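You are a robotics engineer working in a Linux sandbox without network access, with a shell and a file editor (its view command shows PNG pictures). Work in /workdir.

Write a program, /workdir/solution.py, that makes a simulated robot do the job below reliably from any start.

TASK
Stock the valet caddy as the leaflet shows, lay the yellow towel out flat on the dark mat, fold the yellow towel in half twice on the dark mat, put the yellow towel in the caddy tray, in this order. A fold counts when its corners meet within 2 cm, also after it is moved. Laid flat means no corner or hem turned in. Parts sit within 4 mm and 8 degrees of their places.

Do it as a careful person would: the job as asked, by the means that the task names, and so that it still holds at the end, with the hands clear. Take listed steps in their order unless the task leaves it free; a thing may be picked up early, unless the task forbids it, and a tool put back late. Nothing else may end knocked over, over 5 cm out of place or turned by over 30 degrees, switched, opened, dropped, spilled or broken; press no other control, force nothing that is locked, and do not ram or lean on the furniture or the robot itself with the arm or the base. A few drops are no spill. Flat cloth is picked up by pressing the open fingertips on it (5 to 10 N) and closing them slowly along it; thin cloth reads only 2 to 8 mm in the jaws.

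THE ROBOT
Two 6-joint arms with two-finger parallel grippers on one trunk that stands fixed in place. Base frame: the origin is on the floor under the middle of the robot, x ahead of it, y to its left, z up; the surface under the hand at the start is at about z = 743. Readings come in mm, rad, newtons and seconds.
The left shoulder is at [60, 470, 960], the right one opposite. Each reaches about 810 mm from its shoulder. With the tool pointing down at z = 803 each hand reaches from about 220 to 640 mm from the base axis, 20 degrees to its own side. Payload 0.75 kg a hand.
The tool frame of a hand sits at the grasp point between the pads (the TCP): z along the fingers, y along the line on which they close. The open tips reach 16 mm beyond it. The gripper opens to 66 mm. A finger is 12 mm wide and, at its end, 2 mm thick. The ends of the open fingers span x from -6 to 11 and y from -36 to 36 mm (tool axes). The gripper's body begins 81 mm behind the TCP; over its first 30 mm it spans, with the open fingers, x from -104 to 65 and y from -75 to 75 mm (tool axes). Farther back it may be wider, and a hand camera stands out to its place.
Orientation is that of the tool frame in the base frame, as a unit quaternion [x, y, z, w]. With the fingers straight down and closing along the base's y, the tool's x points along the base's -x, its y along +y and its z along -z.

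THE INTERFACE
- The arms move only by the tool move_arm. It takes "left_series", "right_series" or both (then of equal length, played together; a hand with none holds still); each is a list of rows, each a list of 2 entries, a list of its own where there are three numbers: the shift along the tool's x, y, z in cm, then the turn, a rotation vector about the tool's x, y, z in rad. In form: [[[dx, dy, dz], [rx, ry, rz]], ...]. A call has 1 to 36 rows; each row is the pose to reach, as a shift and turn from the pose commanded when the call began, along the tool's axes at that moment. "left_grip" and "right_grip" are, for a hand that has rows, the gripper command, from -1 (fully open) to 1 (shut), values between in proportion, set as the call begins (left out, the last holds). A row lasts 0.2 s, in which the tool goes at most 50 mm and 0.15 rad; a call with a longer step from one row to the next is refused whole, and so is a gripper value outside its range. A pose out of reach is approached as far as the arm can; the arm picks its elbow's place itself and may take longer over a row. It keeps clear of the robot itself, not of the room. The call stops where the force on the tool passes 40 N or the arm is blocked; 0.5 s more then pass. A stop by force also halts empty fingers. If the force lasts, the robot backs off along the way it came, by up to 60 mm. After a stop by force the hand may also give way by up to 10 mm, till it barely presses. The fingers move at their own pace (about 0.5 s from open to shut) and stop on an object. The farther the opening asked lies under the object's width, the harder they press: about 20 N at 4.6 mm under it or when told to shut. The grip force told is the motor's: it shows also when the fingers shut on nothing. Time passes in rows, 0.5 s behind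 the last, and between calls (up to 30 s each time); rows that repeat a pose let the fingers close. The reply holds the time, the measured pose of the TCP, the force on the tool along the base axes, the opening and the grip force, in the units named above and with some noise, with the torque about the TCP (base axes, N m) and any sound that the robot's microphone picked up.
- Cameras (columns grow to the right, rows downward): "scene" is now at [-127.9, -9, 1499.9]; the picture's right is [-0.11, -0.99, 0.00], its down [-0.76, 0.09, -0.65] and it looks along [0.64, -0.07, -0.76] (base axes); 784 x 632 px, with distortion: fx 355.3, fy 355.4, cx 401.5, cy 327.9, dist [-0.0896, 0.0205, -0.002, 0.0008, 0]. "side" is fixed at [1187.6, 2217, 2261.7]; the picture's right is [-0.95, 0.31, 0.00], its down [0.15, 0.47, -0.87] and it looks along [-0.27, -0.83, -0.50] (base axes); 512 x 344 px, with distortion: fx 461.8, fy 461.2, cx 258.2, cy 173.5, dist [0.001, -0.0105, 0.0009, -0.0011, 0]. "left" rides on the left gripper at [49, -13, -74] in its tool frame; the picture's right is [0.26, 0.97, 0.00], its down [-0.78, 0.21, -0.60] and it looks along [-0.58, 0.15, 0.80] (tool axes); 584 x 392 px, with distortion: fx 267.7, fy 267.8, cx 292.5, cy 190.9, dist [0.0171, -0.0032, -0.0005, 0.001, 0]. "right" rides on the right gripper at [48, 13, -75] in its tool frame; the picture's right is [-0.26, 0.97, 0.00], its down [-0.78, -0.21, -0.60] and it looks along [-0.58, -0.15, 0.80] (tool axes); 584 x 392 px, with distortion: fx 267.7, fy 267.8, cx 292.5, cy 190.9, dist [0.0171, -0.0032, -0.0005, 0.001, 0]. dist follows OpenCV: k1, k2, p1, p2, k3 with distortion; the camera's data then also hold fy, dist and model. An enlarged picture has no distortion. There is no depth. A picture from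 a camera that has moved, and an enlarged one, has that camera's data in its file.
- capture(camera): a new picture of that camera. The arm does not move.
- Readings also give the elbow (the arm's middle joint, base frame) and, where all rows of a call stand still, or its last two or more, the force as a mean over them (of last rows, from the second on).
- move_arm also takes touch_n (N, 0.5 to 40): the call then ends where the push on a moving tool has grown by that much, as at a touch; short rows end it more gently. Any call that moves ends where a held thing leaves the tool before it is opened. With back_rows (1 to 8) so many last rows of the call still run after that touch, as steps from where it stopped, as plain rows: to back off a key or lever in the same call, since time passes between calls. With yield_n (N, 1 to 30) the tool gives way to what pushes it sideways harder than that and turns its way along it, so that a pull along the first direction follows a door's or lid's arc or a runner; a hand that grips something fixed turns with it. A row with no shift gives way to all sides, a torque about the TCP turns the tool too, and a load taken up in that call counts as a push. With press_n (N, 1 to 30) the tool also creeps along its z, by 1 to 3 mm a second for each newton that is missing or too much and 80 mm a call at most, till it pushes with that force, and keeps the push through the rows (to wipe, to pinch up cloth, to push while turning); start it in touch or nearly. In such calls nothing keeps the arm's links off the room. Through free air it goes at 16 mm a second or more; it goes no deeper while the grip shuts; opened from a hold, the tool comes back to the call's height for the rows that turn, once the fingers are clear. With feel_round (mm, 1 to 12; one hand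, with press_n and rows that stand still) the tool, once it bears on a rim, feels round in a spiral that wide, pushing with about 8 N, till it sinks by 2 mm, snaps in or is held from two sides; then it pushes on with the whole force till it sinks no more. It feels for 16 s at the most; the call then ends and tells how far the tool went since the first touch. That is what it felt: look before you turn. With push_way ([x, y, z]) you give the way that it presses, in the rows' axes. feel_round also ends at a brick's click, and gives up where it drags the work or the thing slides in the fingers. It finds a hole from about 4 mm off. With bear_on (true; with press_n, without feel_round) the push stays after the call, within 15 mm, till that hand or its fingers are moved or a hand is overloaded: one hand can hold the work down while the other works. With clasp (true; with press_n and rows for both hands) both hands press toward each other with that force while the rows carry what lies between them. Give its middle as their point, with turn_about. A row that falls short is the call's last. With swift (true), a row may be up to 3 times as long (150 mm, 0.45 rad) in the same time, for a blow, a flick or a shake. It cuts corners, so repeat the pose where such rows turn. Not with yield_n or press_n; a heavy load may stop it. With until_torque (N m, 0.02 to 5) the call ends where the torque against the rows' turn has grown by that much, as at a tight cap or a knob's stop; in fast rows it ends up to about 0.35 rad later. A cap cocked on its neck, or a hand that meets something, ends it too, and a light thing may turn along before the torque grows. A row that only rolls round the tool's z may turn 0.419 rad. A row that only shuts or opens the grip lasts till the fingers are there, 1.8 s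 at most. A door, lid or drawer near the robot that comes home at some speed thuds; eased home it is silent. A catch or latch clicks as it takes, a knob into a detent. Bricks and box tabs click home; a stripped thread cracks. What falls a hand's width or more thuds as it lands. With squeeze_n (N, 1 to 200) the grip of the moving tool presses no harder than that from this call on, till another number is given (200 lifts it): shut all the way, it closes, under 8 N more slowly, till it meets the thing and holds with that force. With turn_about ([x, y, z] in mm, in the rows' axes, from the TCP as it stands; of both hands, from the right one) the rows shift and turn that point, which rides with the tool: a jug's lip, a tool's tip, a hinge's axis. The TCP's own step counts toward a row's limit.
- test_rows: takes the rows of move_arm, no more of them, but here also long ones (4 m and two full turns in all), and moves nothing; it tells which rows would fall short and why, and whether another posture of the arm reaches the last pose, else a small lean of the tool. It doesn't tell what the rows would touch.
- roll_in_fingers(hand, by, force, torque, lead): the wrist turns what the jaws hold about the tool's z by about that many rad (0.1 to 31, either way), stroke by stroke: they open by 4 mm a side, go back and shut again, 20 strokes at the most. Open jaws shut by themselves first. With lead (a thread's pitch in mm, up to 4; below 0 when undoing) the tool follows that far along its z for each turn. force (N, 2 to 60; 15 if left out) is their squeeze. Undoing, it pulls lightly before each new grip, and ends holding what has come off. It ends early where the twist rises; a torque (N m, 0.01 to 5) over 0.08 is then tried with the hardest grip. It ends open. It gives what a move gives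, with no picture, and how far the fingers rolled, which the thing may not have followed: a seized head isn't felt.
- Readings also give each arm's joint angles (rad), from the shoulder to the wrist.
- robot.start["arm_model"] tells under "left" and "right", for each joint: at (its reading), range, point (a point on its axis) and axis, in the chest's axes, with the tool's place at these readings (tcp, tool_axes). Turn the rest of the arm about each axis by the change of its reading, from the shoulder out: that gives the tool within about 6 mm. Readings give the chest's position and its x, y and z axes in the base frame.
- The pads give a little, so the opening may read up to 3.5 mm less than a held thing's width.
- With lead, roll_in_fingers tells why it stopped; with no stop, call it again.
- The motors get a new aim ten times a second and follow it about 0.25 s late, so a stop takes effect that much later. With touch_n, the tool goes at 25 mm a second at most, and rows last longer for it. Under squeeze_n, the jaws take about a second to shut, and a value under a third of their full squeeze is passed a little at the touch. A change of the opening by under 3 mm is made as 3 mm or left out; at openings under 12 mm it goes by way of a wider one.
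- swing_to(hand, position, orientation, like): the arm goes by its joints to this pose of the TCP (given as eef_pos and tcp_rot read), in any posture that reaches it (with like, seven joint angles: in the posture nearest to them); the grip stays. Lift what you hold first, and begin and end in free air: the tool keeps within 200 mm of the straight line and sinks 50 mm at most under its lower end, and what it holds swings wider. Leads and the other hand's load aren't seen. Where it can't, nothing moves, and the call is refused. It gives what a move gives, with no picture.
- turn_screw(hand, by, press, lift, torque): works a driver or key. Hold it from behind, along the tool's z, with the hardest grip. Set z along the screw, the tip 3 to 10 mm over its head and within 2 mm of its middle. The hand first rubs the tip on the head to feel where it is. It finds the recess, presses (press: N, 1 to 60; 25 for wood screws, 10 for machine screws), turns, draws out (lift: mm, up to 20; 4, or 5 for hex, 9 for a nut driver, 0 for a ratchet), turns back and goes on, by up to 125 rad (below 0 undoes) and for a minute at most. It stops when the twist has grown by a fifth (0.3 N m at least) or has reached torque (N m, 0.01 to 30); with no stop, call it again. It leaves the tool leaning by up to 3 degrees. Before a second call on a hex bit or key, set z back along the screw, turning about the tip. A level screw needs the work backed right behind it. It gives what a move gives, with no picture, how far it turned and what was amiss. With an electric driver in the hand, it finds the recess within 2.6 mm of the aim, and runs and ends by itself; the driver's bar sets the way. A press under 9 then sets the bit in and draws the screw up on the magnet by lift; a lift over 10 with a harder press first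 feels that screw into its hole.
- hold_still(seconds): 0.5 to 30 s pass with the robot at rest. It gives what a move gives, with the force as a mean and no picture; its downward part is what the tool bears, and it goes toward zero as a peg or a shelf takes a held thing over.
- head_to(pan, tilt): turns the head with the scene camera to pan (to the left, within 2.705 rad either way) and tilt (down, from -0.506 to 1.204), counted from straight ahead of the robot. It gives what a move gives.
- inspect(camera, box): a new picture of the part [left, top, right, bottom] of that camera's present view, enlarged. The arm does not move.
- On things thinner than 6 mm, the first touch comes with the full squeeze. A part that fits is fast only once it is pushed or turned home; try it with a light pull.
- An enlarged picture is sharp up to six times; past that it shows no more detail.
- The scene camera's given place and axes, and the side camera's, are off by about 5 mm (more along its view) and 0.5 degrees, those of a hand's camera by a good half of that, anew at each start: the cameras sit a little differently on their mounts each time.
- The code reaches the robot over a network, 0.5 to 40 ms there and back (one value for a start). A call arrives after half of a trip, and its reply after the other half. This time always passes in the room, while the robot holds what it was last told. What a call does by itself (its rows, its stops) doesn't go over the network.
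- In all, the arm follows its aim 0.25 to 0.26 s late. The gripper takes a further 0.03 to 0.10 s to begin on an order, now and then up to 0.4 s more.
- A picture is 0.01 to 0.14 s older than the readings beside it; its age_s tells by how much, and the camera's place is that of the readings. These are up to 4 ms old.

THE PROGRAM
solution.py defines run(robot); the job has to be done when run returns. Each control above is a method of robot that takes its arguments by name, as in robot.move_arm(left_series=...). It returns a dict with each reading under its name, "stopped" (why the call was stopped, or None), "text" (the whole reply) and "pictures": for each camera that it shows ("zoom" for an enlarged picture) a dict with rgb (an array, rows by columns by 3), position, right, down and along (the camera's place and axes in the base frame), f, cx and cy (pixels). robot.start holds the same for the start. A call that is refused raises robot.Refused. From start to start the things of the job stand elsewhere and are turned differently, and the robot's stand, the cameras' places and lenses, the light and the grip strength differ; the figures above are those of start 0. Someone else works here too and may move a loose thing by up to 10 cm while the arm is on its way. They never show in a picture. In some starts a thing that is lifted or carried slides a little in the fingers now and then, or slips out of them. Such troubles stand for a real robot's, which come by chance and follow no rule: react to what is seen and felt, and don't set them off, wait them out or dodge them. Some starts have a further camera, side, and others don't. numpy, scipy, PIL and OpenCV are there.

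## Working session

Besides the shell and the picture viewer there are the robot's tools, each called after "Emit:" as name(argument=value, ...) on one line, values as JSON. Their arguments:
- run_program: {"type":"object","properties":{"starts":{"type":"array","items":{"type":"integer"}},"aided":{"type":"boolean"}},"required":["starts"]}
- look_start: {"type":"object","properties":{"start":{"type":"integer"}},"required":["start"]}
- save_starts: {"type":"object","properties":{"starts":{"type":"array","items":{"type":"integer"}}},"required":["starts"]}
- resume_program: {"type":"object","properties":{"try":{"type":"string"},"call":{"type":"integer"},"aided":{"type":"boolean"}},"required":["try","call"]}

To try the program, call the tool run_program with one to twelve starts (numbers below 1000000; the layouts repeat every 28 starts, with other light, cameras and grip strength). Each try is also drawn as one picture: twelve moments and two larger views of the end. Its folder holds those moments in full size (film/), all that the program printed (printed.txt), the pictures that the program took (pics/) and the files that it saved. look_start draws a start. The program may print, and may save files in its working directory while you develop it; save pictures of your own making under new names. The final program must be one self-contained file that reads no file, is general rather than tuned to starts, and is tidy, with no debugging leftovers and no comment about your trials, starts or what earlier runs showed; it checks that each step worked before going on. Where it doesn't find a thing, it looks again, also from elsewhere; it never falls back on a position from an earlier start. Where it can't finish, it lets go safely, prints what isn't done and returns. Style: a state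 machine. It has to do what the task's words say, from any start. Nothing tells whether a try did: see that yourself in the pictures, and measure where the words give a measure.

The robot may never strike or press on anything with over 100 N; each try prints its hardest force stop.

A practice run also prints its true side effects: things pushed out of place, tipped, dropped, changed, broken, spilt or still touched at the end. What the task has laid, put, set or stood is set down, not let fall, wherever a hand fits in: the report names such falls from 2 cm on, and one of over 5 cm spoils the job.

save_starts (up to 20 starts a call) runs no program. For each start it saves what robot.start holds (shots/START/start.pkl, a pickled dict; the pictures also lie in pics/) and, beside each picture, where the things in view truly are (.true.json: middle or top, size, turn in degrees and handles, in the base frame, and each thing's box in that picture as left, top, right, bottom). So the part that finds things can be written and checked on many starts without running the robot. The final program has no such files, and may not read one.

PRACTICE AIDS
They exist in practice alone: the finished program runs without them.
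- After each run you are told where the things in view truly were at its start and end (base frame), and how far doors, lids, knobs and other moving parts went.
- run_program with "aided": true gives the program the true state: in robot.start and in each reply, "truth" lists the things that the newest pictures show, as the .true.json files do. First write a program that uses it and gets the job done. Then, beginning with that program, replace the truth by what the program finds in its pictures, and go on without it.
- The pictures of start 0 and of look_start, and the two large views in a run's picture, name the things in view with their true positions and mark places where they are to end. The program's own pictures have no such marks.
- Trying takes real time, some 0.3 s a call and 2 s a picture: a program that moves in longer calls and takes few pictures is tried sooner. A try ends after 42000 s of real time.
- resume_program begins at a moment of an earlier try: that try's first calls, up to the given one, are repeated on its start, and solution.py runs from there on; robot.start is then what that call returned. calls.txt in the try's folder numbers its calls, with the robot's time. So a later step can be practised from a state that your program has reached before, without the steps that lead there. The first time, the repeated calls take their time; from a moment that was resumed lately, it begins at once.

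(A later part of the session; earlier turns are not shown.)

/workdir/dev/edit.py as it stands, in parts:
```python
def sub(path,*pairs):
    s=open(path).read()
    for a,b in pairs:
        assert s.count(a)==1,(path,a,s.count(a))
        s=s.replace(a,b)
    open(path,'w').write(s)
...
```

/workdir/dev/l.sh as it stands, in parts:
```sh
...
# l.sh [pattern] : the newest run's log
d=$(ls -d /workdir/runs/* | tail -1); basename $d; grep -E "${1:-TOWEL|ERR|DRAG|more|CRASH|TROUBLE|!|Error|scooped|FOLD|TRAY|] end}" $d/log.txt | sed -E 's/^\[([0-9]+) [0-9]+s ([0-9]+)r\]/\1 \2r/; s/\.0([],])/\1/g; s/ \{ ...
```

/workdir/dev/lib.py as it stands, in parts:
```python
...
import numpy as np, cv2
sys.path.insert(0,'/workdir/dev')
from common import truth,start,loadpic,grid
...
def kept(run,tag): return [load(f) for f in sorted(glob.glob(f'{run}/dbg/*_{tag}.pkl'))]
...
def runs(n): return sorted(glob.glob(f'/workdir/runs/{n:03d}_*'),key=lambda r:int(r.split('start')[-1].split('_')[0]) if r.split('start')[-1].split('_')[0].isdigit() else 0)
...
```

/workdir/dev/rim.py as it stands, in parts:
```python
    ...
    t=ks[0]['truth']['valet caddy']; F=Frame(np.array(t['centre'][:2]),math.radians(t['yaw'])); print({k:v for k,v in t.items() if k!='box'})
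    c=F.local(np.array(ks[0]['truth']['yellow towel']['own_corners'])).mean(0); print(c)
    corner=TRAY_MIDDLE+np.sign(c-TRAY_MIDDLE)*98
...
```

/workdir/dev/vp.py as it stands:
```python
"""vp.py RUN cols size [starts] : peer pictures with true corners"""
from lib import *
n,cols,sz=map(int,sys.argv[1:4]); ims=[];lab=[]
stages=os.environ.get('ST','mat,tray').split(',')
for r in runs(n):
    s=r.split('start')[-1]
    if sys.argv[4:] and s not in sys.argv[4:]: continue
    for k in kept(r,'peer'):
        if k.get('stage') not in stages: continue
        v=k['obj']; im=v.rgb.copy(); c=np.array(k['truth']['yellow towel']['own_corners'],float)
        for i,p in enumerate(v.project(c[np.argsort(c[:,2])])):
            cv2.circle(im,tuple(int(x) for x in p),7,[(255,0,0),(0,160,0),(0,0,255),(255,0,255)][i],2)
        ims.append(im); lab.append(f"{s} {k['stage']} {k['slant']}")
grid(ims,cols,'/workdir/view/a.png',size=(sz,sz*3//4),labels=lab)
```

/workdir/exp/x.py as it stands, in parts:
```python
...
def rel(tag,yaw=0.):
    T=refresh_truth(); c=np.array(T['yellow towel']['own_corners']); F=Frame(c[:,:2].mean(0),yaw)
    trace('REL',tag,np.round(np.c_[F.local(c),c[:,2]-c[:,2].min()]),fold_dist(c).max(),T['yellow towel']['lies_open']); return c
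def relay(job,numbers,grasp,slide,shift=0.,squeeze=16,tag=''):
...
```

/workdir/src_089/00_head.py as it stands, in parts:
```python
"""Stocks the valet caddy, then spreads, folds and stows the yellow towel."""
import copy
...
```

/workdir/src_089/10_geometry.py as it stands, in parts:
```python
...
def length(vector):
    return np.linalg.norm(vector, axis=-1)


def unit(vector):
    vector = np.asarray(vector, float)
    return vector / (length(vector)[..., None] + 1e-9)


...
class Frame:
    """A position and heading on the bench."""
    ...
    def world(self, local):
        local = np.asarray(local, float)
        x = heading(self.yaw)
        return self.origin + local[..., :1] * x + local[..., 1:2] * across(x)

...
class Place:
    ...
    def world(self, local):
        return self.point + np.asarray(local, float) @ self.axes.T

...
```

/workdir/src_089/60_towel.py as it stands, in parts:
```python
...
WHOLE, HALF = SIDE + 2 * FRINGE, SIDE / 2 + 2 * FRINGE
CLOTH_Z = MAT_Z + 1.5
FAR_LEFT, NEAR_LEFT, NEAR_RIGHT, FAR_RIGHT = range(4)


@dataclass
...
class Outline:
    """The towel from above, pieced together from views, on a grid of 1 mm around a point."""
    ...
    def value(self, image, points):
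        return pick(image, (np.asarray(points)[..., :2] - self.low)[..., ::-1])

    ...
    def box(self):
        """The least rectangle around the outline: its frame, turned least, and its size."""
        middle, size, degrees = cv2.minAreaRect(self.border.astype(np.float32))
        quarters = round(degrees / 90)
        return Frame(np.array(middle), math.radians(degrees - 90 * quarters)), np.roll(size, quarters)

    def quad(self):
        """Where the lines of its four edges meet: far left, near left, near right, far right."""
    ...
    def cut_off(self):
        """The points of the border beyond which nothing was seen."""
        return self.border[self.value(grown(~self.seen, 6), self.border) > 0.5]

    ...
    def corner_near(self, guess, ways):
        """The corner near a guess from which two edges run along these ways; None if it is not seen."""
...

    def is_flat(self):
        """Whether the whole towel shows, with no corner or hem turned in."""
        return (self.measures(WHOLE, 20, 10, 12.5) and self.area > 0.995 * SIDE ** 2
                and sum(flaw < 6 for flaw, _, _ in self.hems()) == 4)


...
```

View /workdir/view/a.png

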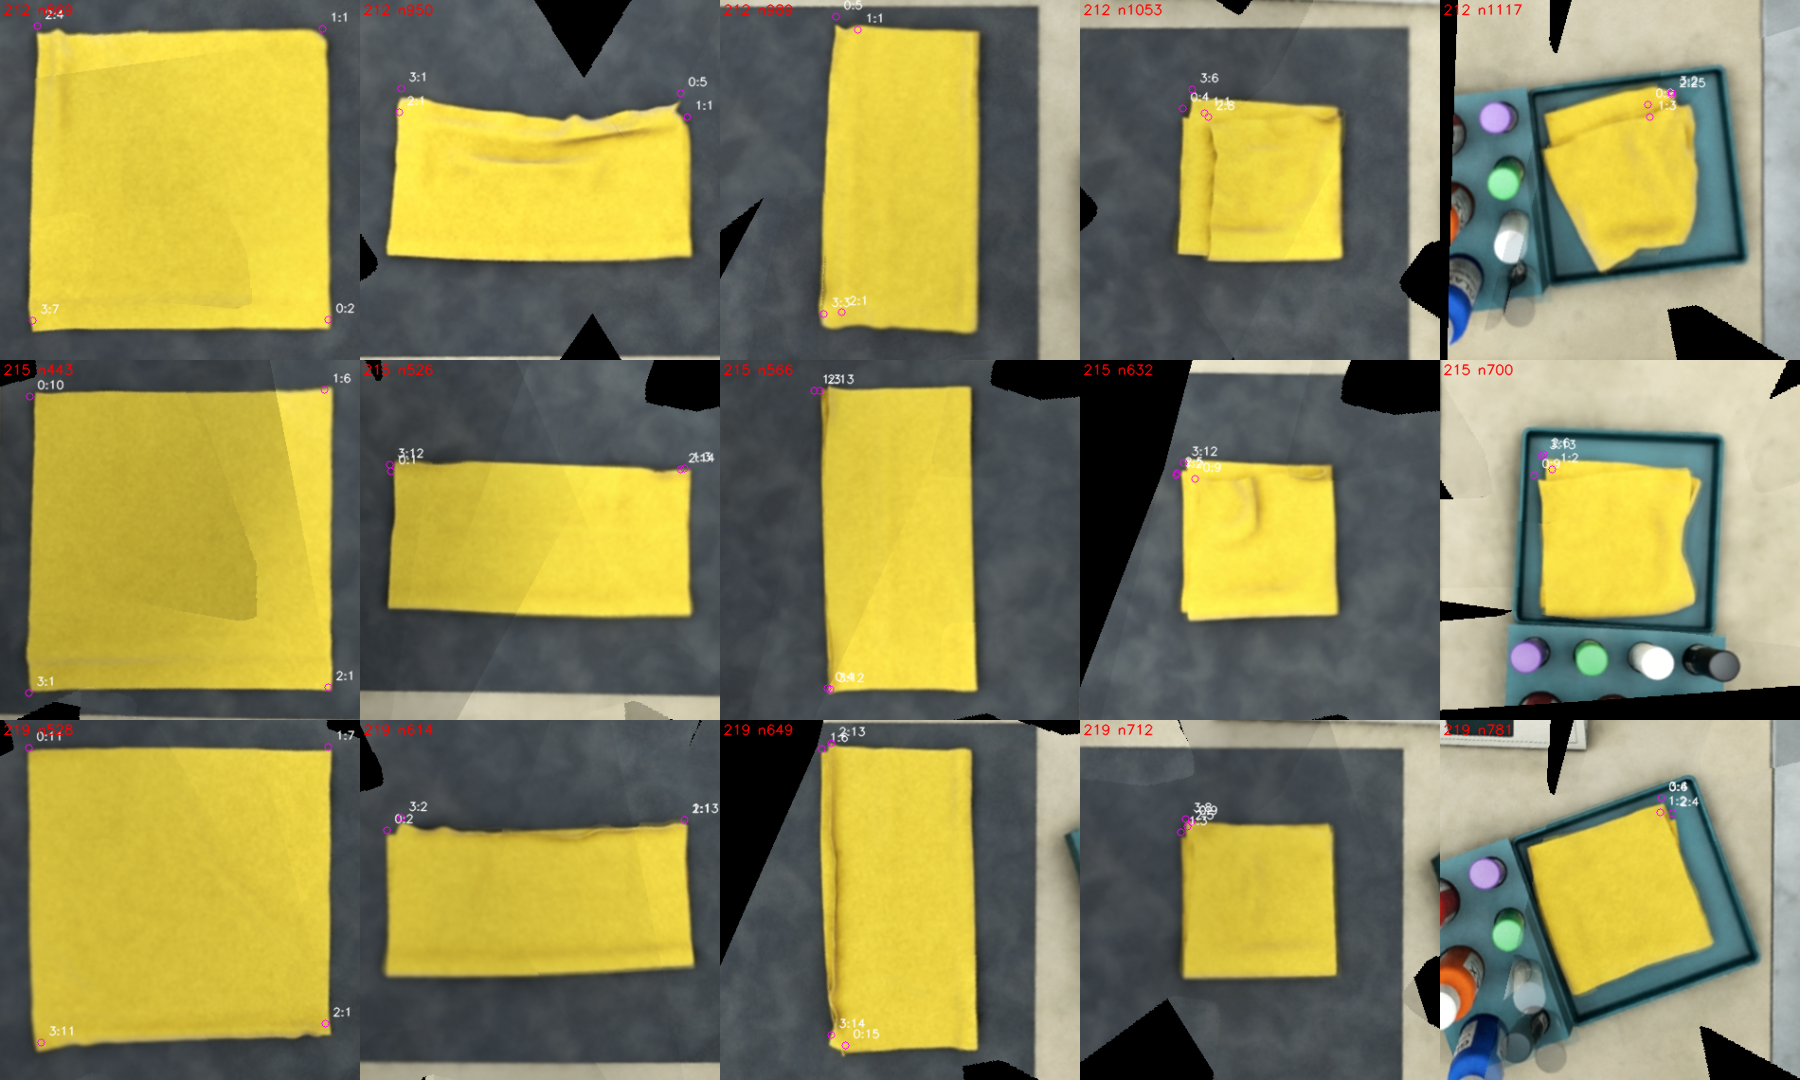

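```bash
cd /workdir; awk -F'[][ ]' '$2>=870 && $2<=915' runs/089_start212/log.txt | grep 'ERR\|TOWEL\|scooped' | sed -E 's/^\[([0-9]+) [0-9]+s ([0-9]+)r\]/\1/; s/\.0([],])/\1/g' | cut -c1-140; awk -F'[][ ]' '$2>=567 && $2<=633' runs/089_start215/log.txt | grep 'ERR\|TOWEL\|scooped\|smooth\|pressed' | sed -E 's/^\[([0-9]+) [0-9]+s ([0-9]+)r\]/\1/; s/\.0([],])/\1/g' | cut -c1-140 | tail -18; cd dev; ST=rough python3 vp.py 89 3 460
```

```text
870 TOWEL scan [[280,-132,745],[587,-126,744],[590,175,747],[279,180,750]] open 0.99 top 754.00 {}
880   scooped [300.1,165.3] [-1.35,3.81] 2.90
888   scooped [299.7,-114] [3.46,-2.06] 2.00
889 TOWEL held [[309,-131,765],[587,-126,744],[590,175,747],[309,178,765]] open 0.90 top 769.00 {}
889 ERR held [31.1,-19.7] [30.7,21] 122.98 [2.90,2.00] [[0.03,0.01],[0.03,0]]
891 TOWEL pulled [[278,-127,928],[476,-119,744],[486,178,748],[280,178,928]] open 0.65 top 932.00 {}
894 ERR lower left [468.6,182.9] [476.2,183.6]
895 ERR lower right [464,-139] [477.1,-124.1]
899 TOWEL placed [[463,-125,763],[478,-121,744],[484,182,748],[469,180,763]] open 0.43 top 769.00 {}
899 ERR tips [459.6,170.6,754] [456.8,-109.5,753.6] [-0.01,0] [-0,0] [2.90,2.00]
583   pressed [293.3,-90.2,749.7] [-4.9,-6.3,9.4]
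584   pressed [293.3,-90.2,749.8] [-3.4,-6.8,10]
587   scooped [312.2,-88] [4.13,0.92] 9.20
588 TOWEL held [[315,39,762],[599,61,746],[599,55,756],[311,41,762]] open 0.47 top 773.00 {}
588 ERR held [29.3,-21.1] [30.7,23.4] 85.00 [3.10,9.20] [[0.14,-0.01],[0.07,0.44]]
590 TOWEL pulled [[322,40,926],[528,68,746],[531,61,756],[316,43,925]] open 0.35 top 934.00 {}
593 ERR lower left [517.4,48.9] [530.7,60.5]
597 TOWEL placed [[504,51,763],[528,68,746],[530,64,753],[498,53,761]] open 0.25 top 777.00 {}
597 ERR tips [506.3,31,757.8] [507.3,-77.8,756.8] [0.22,-0.21] [-0.01,0.42] [3.10,9.20]
608 TOWEL rough [[520,51,758],[527,68,745],[529,66,749],[536,59,759]] open 0.26 top 765.00 {}
620   pressed [499.8,10.9,749.9] [-4.9,4.2,7.8]
621   pressed [500,10.7,749.9] [-5.1,5,8.8]
622   smooth [-40.3,-49.9,750] 12.60 [-0.2,-0.4,12.2]
623   smooth [-36.9,-47.3,750.3] 25.80 [-2.4,-1.9,10]
624   smooth [-33.6,-44.1,750.8] 39.80 [-1.3,-2.4,9.1]
625   smooth [-28.6,-37.9,751.1] 53.00 [-10.5,7.8,7.9]
626   smooth [-25.5,-35.2,751.2] 66.00 [-6.8,1.6,7.6]
633 TOWEL fold2 [[523,48,752],[527,68,745],[529,67,748],[540,60,755]] open 0.26 top 766.00 {}
```

View /workdir/view/a.png

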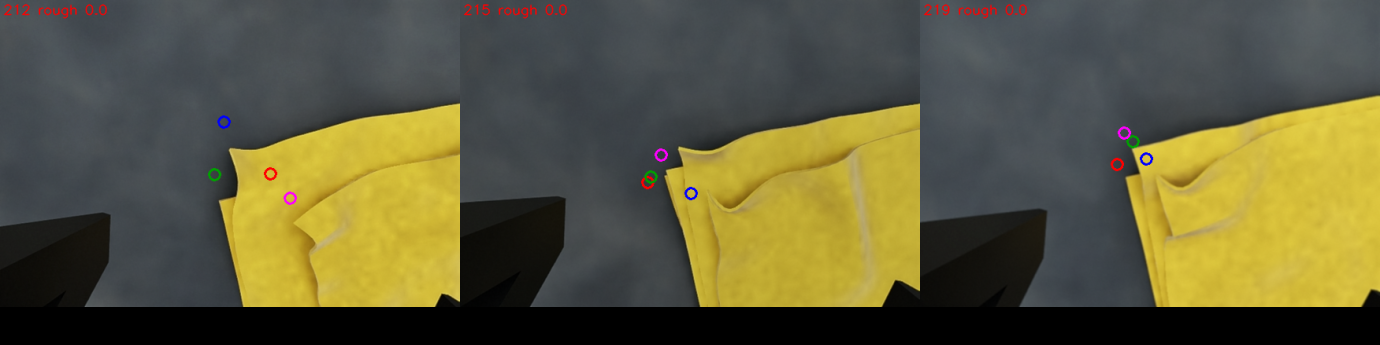

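```bash
cd /workdir; cat > /tmp/e.py <<'E'
import sys; sys.path.insert(0,'/workdir/dev')
from edit import *
sub('/workdir/src/60_towel.py',('''    def is_flat(self):
''','''    def lacks(self, spots, ways):
        """For spots on the rim of the whole square, whose far edge is the outline's, and ways outward,
        both in its own axes: the spot, the way, and how far along it the towel ends short of the spot."""
        frame, size = self.box()
        square, steps = Frame(frame.world([(size[0] - WHOLE) / 2, 0]), frame.yaw), np.arange(-10.0, 150.0)
        for spot, way in zip(square.world(np.array(spots) * WHOLE / 2), unit(square.world(ways) - square.origin)):
            yield spot, way, steps[(self.value(self.mask, spot - steps[:, None] * way) > 0.5).argmax()]

    def hem_lacks(self):
        return list(self.lacks([[-1, 0.82], [-1, -0.82], [-1, 0]], [[-1, 0]] * 3))

    def corner_lacks(self):
        return list(self.lacks(SQUARE, SQUARE))

    def is_flat(self):
'''),('''FAR_LEFT, NEAR_LEFT, NEAR_RIGHT, FAR_RIGHT = range(4)
''','''FAR_LEFT, NEAR_LEFT, NEAR_RIGHT, FAR_RIGHT = range(4)
SQUARE = np.array([[1, 1], [-1, 1], [-1, -1], [1, -1]])
'''))
E
python3 /tmp/e.py; cd dev; cat > fl.py <<'E'
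from lib import *
I=lambda v:str(np.round(v).astype(int).tolist()).replace(' ','')
for r in runs(int(sys.argv[1])):
    last=None
    for k in kept(r,'scan'):
        t=k['truth'].get('yellow towel')
        if not t or t['lies_open']<0.945: continue
        o=Outline(k['obj'],k['around'])
        if len(o.cut_off()): continue
        c=np.array(t['own_corners'],float); q=o.quad(); c=c[[length(c[:,:2]-p).argmin() for p in q]]
        if last is not None and np.abs(c-last).max()<5: continue
        last=c
        blunt=[length(o.border-o.corner_near(q[i],[unit(q[i-1]-q[i]),unit(q[i-3]-q[i])])).min() for i in range(4)]
        print(r[-3:],k['n'],t['lies_open'],'F' if o.is_flat() else '-','z'+I(c[:,2]-744),'diag'+I(length(c[:2]-c[2:])-444),'hem'+I([l for *_,l in o.hem_lacks()]),'cor'+I([l for *_,l in o.corner_lacks()]),'bl'+I(blunt),I(q.mean(0)))
E
python3 fl.py 89
```

```text
196 870 0.95 - z[8,0,7,0] diag[-9,-33] hem[7,9,5] cor[8,15,10,8] bl[5,8,0,5] [456,-82]
196 953 0.96 - z[8,0,6,0] diag[-12,-26] hem[11,9,1] cor[8,16,15,10] bl[5,4,2,3] [458,-82]
196 988 0.95 - z[9,0,2,0] diag[-13,-34] hem[9,8,2] cor[7,17,12,9] bl[5,8,2,5] [459,-82]
199 549 0.98 F z[2,11,1,2] diag[-3,-2] hem[2,0,1] cor[9,8,4,4] bl[3,6,3,3] [432,5]
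199 587 0.97 F z[2,9,0,2] diag[-12,-2] hem[0,4,-1] cor[9,3,13,4] bl[3,1,3,2] [432,6]
199 628 0.98 F z[2,11,5,2] diag[-7,-3] hem[0,10,0] cor[8,4,11,7] bl[3,4,1,2] [429,-5]
199 666 0.96 - z[2,8,0,2] diag[-18,-11] hem[8,16,4] cor[7,16,18,4] bl[2,2,0,2] [430,-5]
199 706 0.98 F z[2,9,3,2] diag[-11,1] hem[0,12,2] cor[7,3,14,7] bl[3,0,1,2] [428,-9]
199 740 0.96 F z[2,8,0,2] diag[-15,-5] hem[3,14,5] cor[4,9,13,5] bl[3,1,1,2] [429,-8]
200 461 0.96 - z[1,-3,1,0] diag[-9,-1] hem[10,16,16] cor[3,12,23,1] bl[2,2,2,1] [425,12]
200 499 0.96 F z[4,3,1,0] diag[-7,-6] hem[4,5,4] cor[7,12,11,3] bl[2,9,5,1] [439,-72]
200 532 0.96 F z[4,1,0,0] diag[-10,-5] hem[5,6,6] cor[6,10,14,4] bl[2,4,2,1] [440,-72]
200 876 0.98 F z[13,16,2,0] diag[-12,-14] hem[11,1,1] cor[9,10,5,5] bl[4,1,5,4] [428,-75]
200 911 0.97 F z[13,11,0,0] diag[-13,-13] hem[4,-1,-1] cor[15,8,5,9] bl[6,6,3,6] [428,-75]
201 593 0.95 - z[12,0,0,0] diag[-34,4] hem[-6,12,3] cor[30,1,18,3] bl[5,1,8,2] [460,-132]
201 664 0.95 - z[13,9,0,0] diag[-38,-4] hem[-1,9,2] cor[31,7,15,4] bl[9,1,6,3] [453,-128]
201 698 0.95 - z[13,1,0,0] diag[-39,-4] hem[0,6,2] cor[31,9,11,5] bl[9,1,5,3] [453,-128]
205 513 0.99 F z[0,0,9,8] diag[1,-15] hem[1,-3,4] cor[3,13,0,2] bl[3,12,2,0] [442,42]
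205 819 0.98 F z[12,0,1,0] diag[-20,0] hem[-1,0,-1] cor[18,1,6,8] bl[12,2,5,8] [429,26]
206 553 0.97 F z[11,0,0,9] diag[-11,0] hem[-1,5,3] cor[14,2,8,2] bl[5,3,4,3] [426,-2]
206 587 0.96 F z[11,3,0,9] diag[-19,-8] hem[7,10,8] cor[6,8,12,7] bl[2,1,5,4] [437,-24]
206 667 0.96 F z[11,0,0,9] diag[-21,-8] hem[6,7,7] cor[12,8,14,9] bl[4,4,7,3] [445,-24]
206 703 0.95 - z[11,0,0,8] diag[-30,-9] hem[12,6,7] cor[6,9,19,4] bl[2,1,9,3] [445,-23]
206 740 0.96 F z[12,3,2,9] diag[-20,-11] hem[13,11,11] cor[1,15,15,6] bl[1,0,6,5] [440,-27]
212 456 1.0 F z[5,1,0,0] diag[0,1] hem[2,-2,1] cor[4,3,3,4] bl[3,2,4,4] [429,23]
212 869 0.99 F z[3,6,1,0] diag[-8,-10] hem[2,1,1] cor[15,4,3,12] bl[5,3,3,10] [427,24]
215 443 1.0 F z[9,0,0,5] diag[-4,3] hem[0,0,2] cor[11,3,0,1] bl[4,4,2,2] [422,0]
219 450 0.95 - z[10,0,0,8] diag[-6,-6] hem[6,3,17] cor[4,9,9,4] bl[3,6,7,3] [432,37]
219 490 0.96 F z[10,20,2,6] diag[-9,-17] hem[8,7,10] cor[4,14,9,9] bl[3,9,0,2] [442,40]
219 528 0.97 F z[10,10,0,6] diag[-17,-9] hem[1,14,11] cor[4,6,18,7] bl[4,3,2,2] [441,41]
219 985 0.96 F z[3,0,19,8] diag[-19,-10] hem[13,14,13] cor[7,14,10,8] bl[4,2,1,2] [444,38]
219 1023 0.95 - z[3,0,7,8] diag[-15,-9] hem[10,9,13] cor[8,11,12,4] bl[3,0,4,1] [444,38]
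```

```bash
cd /workdir; ls; wc -l src/*.py; ls dev exp
```

```text
dev
exp
pics
runs
shots
solution.py
src
src_044
src_046
src_047
src_048
src_081
src_089
start0
view
    32 src/00_head.py
   179 src/10_geometry.py
   334 src/20_arm.py
   140 src/30_calibration.py
   293 src/40_kit.py
   238 src/50_handling.py
   262 src/60_towel.py
   232 src/70_cloth.py
   228 src/80_stock.py
   385 src/90_towel_job.py
  2323 total
dev:
__pycache__
align.py
b.sh
build.py
common.py
design.py
dry.py
dry2.py
e.py
edit.py
explib.py
f1.py
fe.py
fing.py
fitcal.py
fl.py
fric.py
g1.py
g2.py
hooks.py
l.sh
lag.py
lag2.py
layouts.pkl
lib.py
mkres.py
mock.py
plot.py
rim.py
show.py
sl.py
stiff.py
t.py
t1.py
t_black.py
t_black2.py
t_cal.py
t_hover.py
t_kit.py
t_seat.py
tl.py
tm.py
uv.py
v1.py
v2.py
v3.py
v4.py
v5.py
v6.py
vclose.py
vheap.py
vheld.py
vhover.py
vj.py
vk.py
vmix.py
vout.py
vp.py
vq.py
vs.py
wd.py
x.sh

exp:
base.py
c1.py
c2.py
cl.py
cm.py
e1.py
e2.py
e2b.py
e3.py
e4.py
e5.py
full.py
p1.py
res.py
s1.py
s2.py
s3.py
s4.py
s5.py
s6.py
s7.py
s8.py
stock.py
t1.py
t2.py
tw.py
x.py
x1.py
x2.py
x3.py
x4.py
x5.py
x6.py
x7.py
x8.py
```

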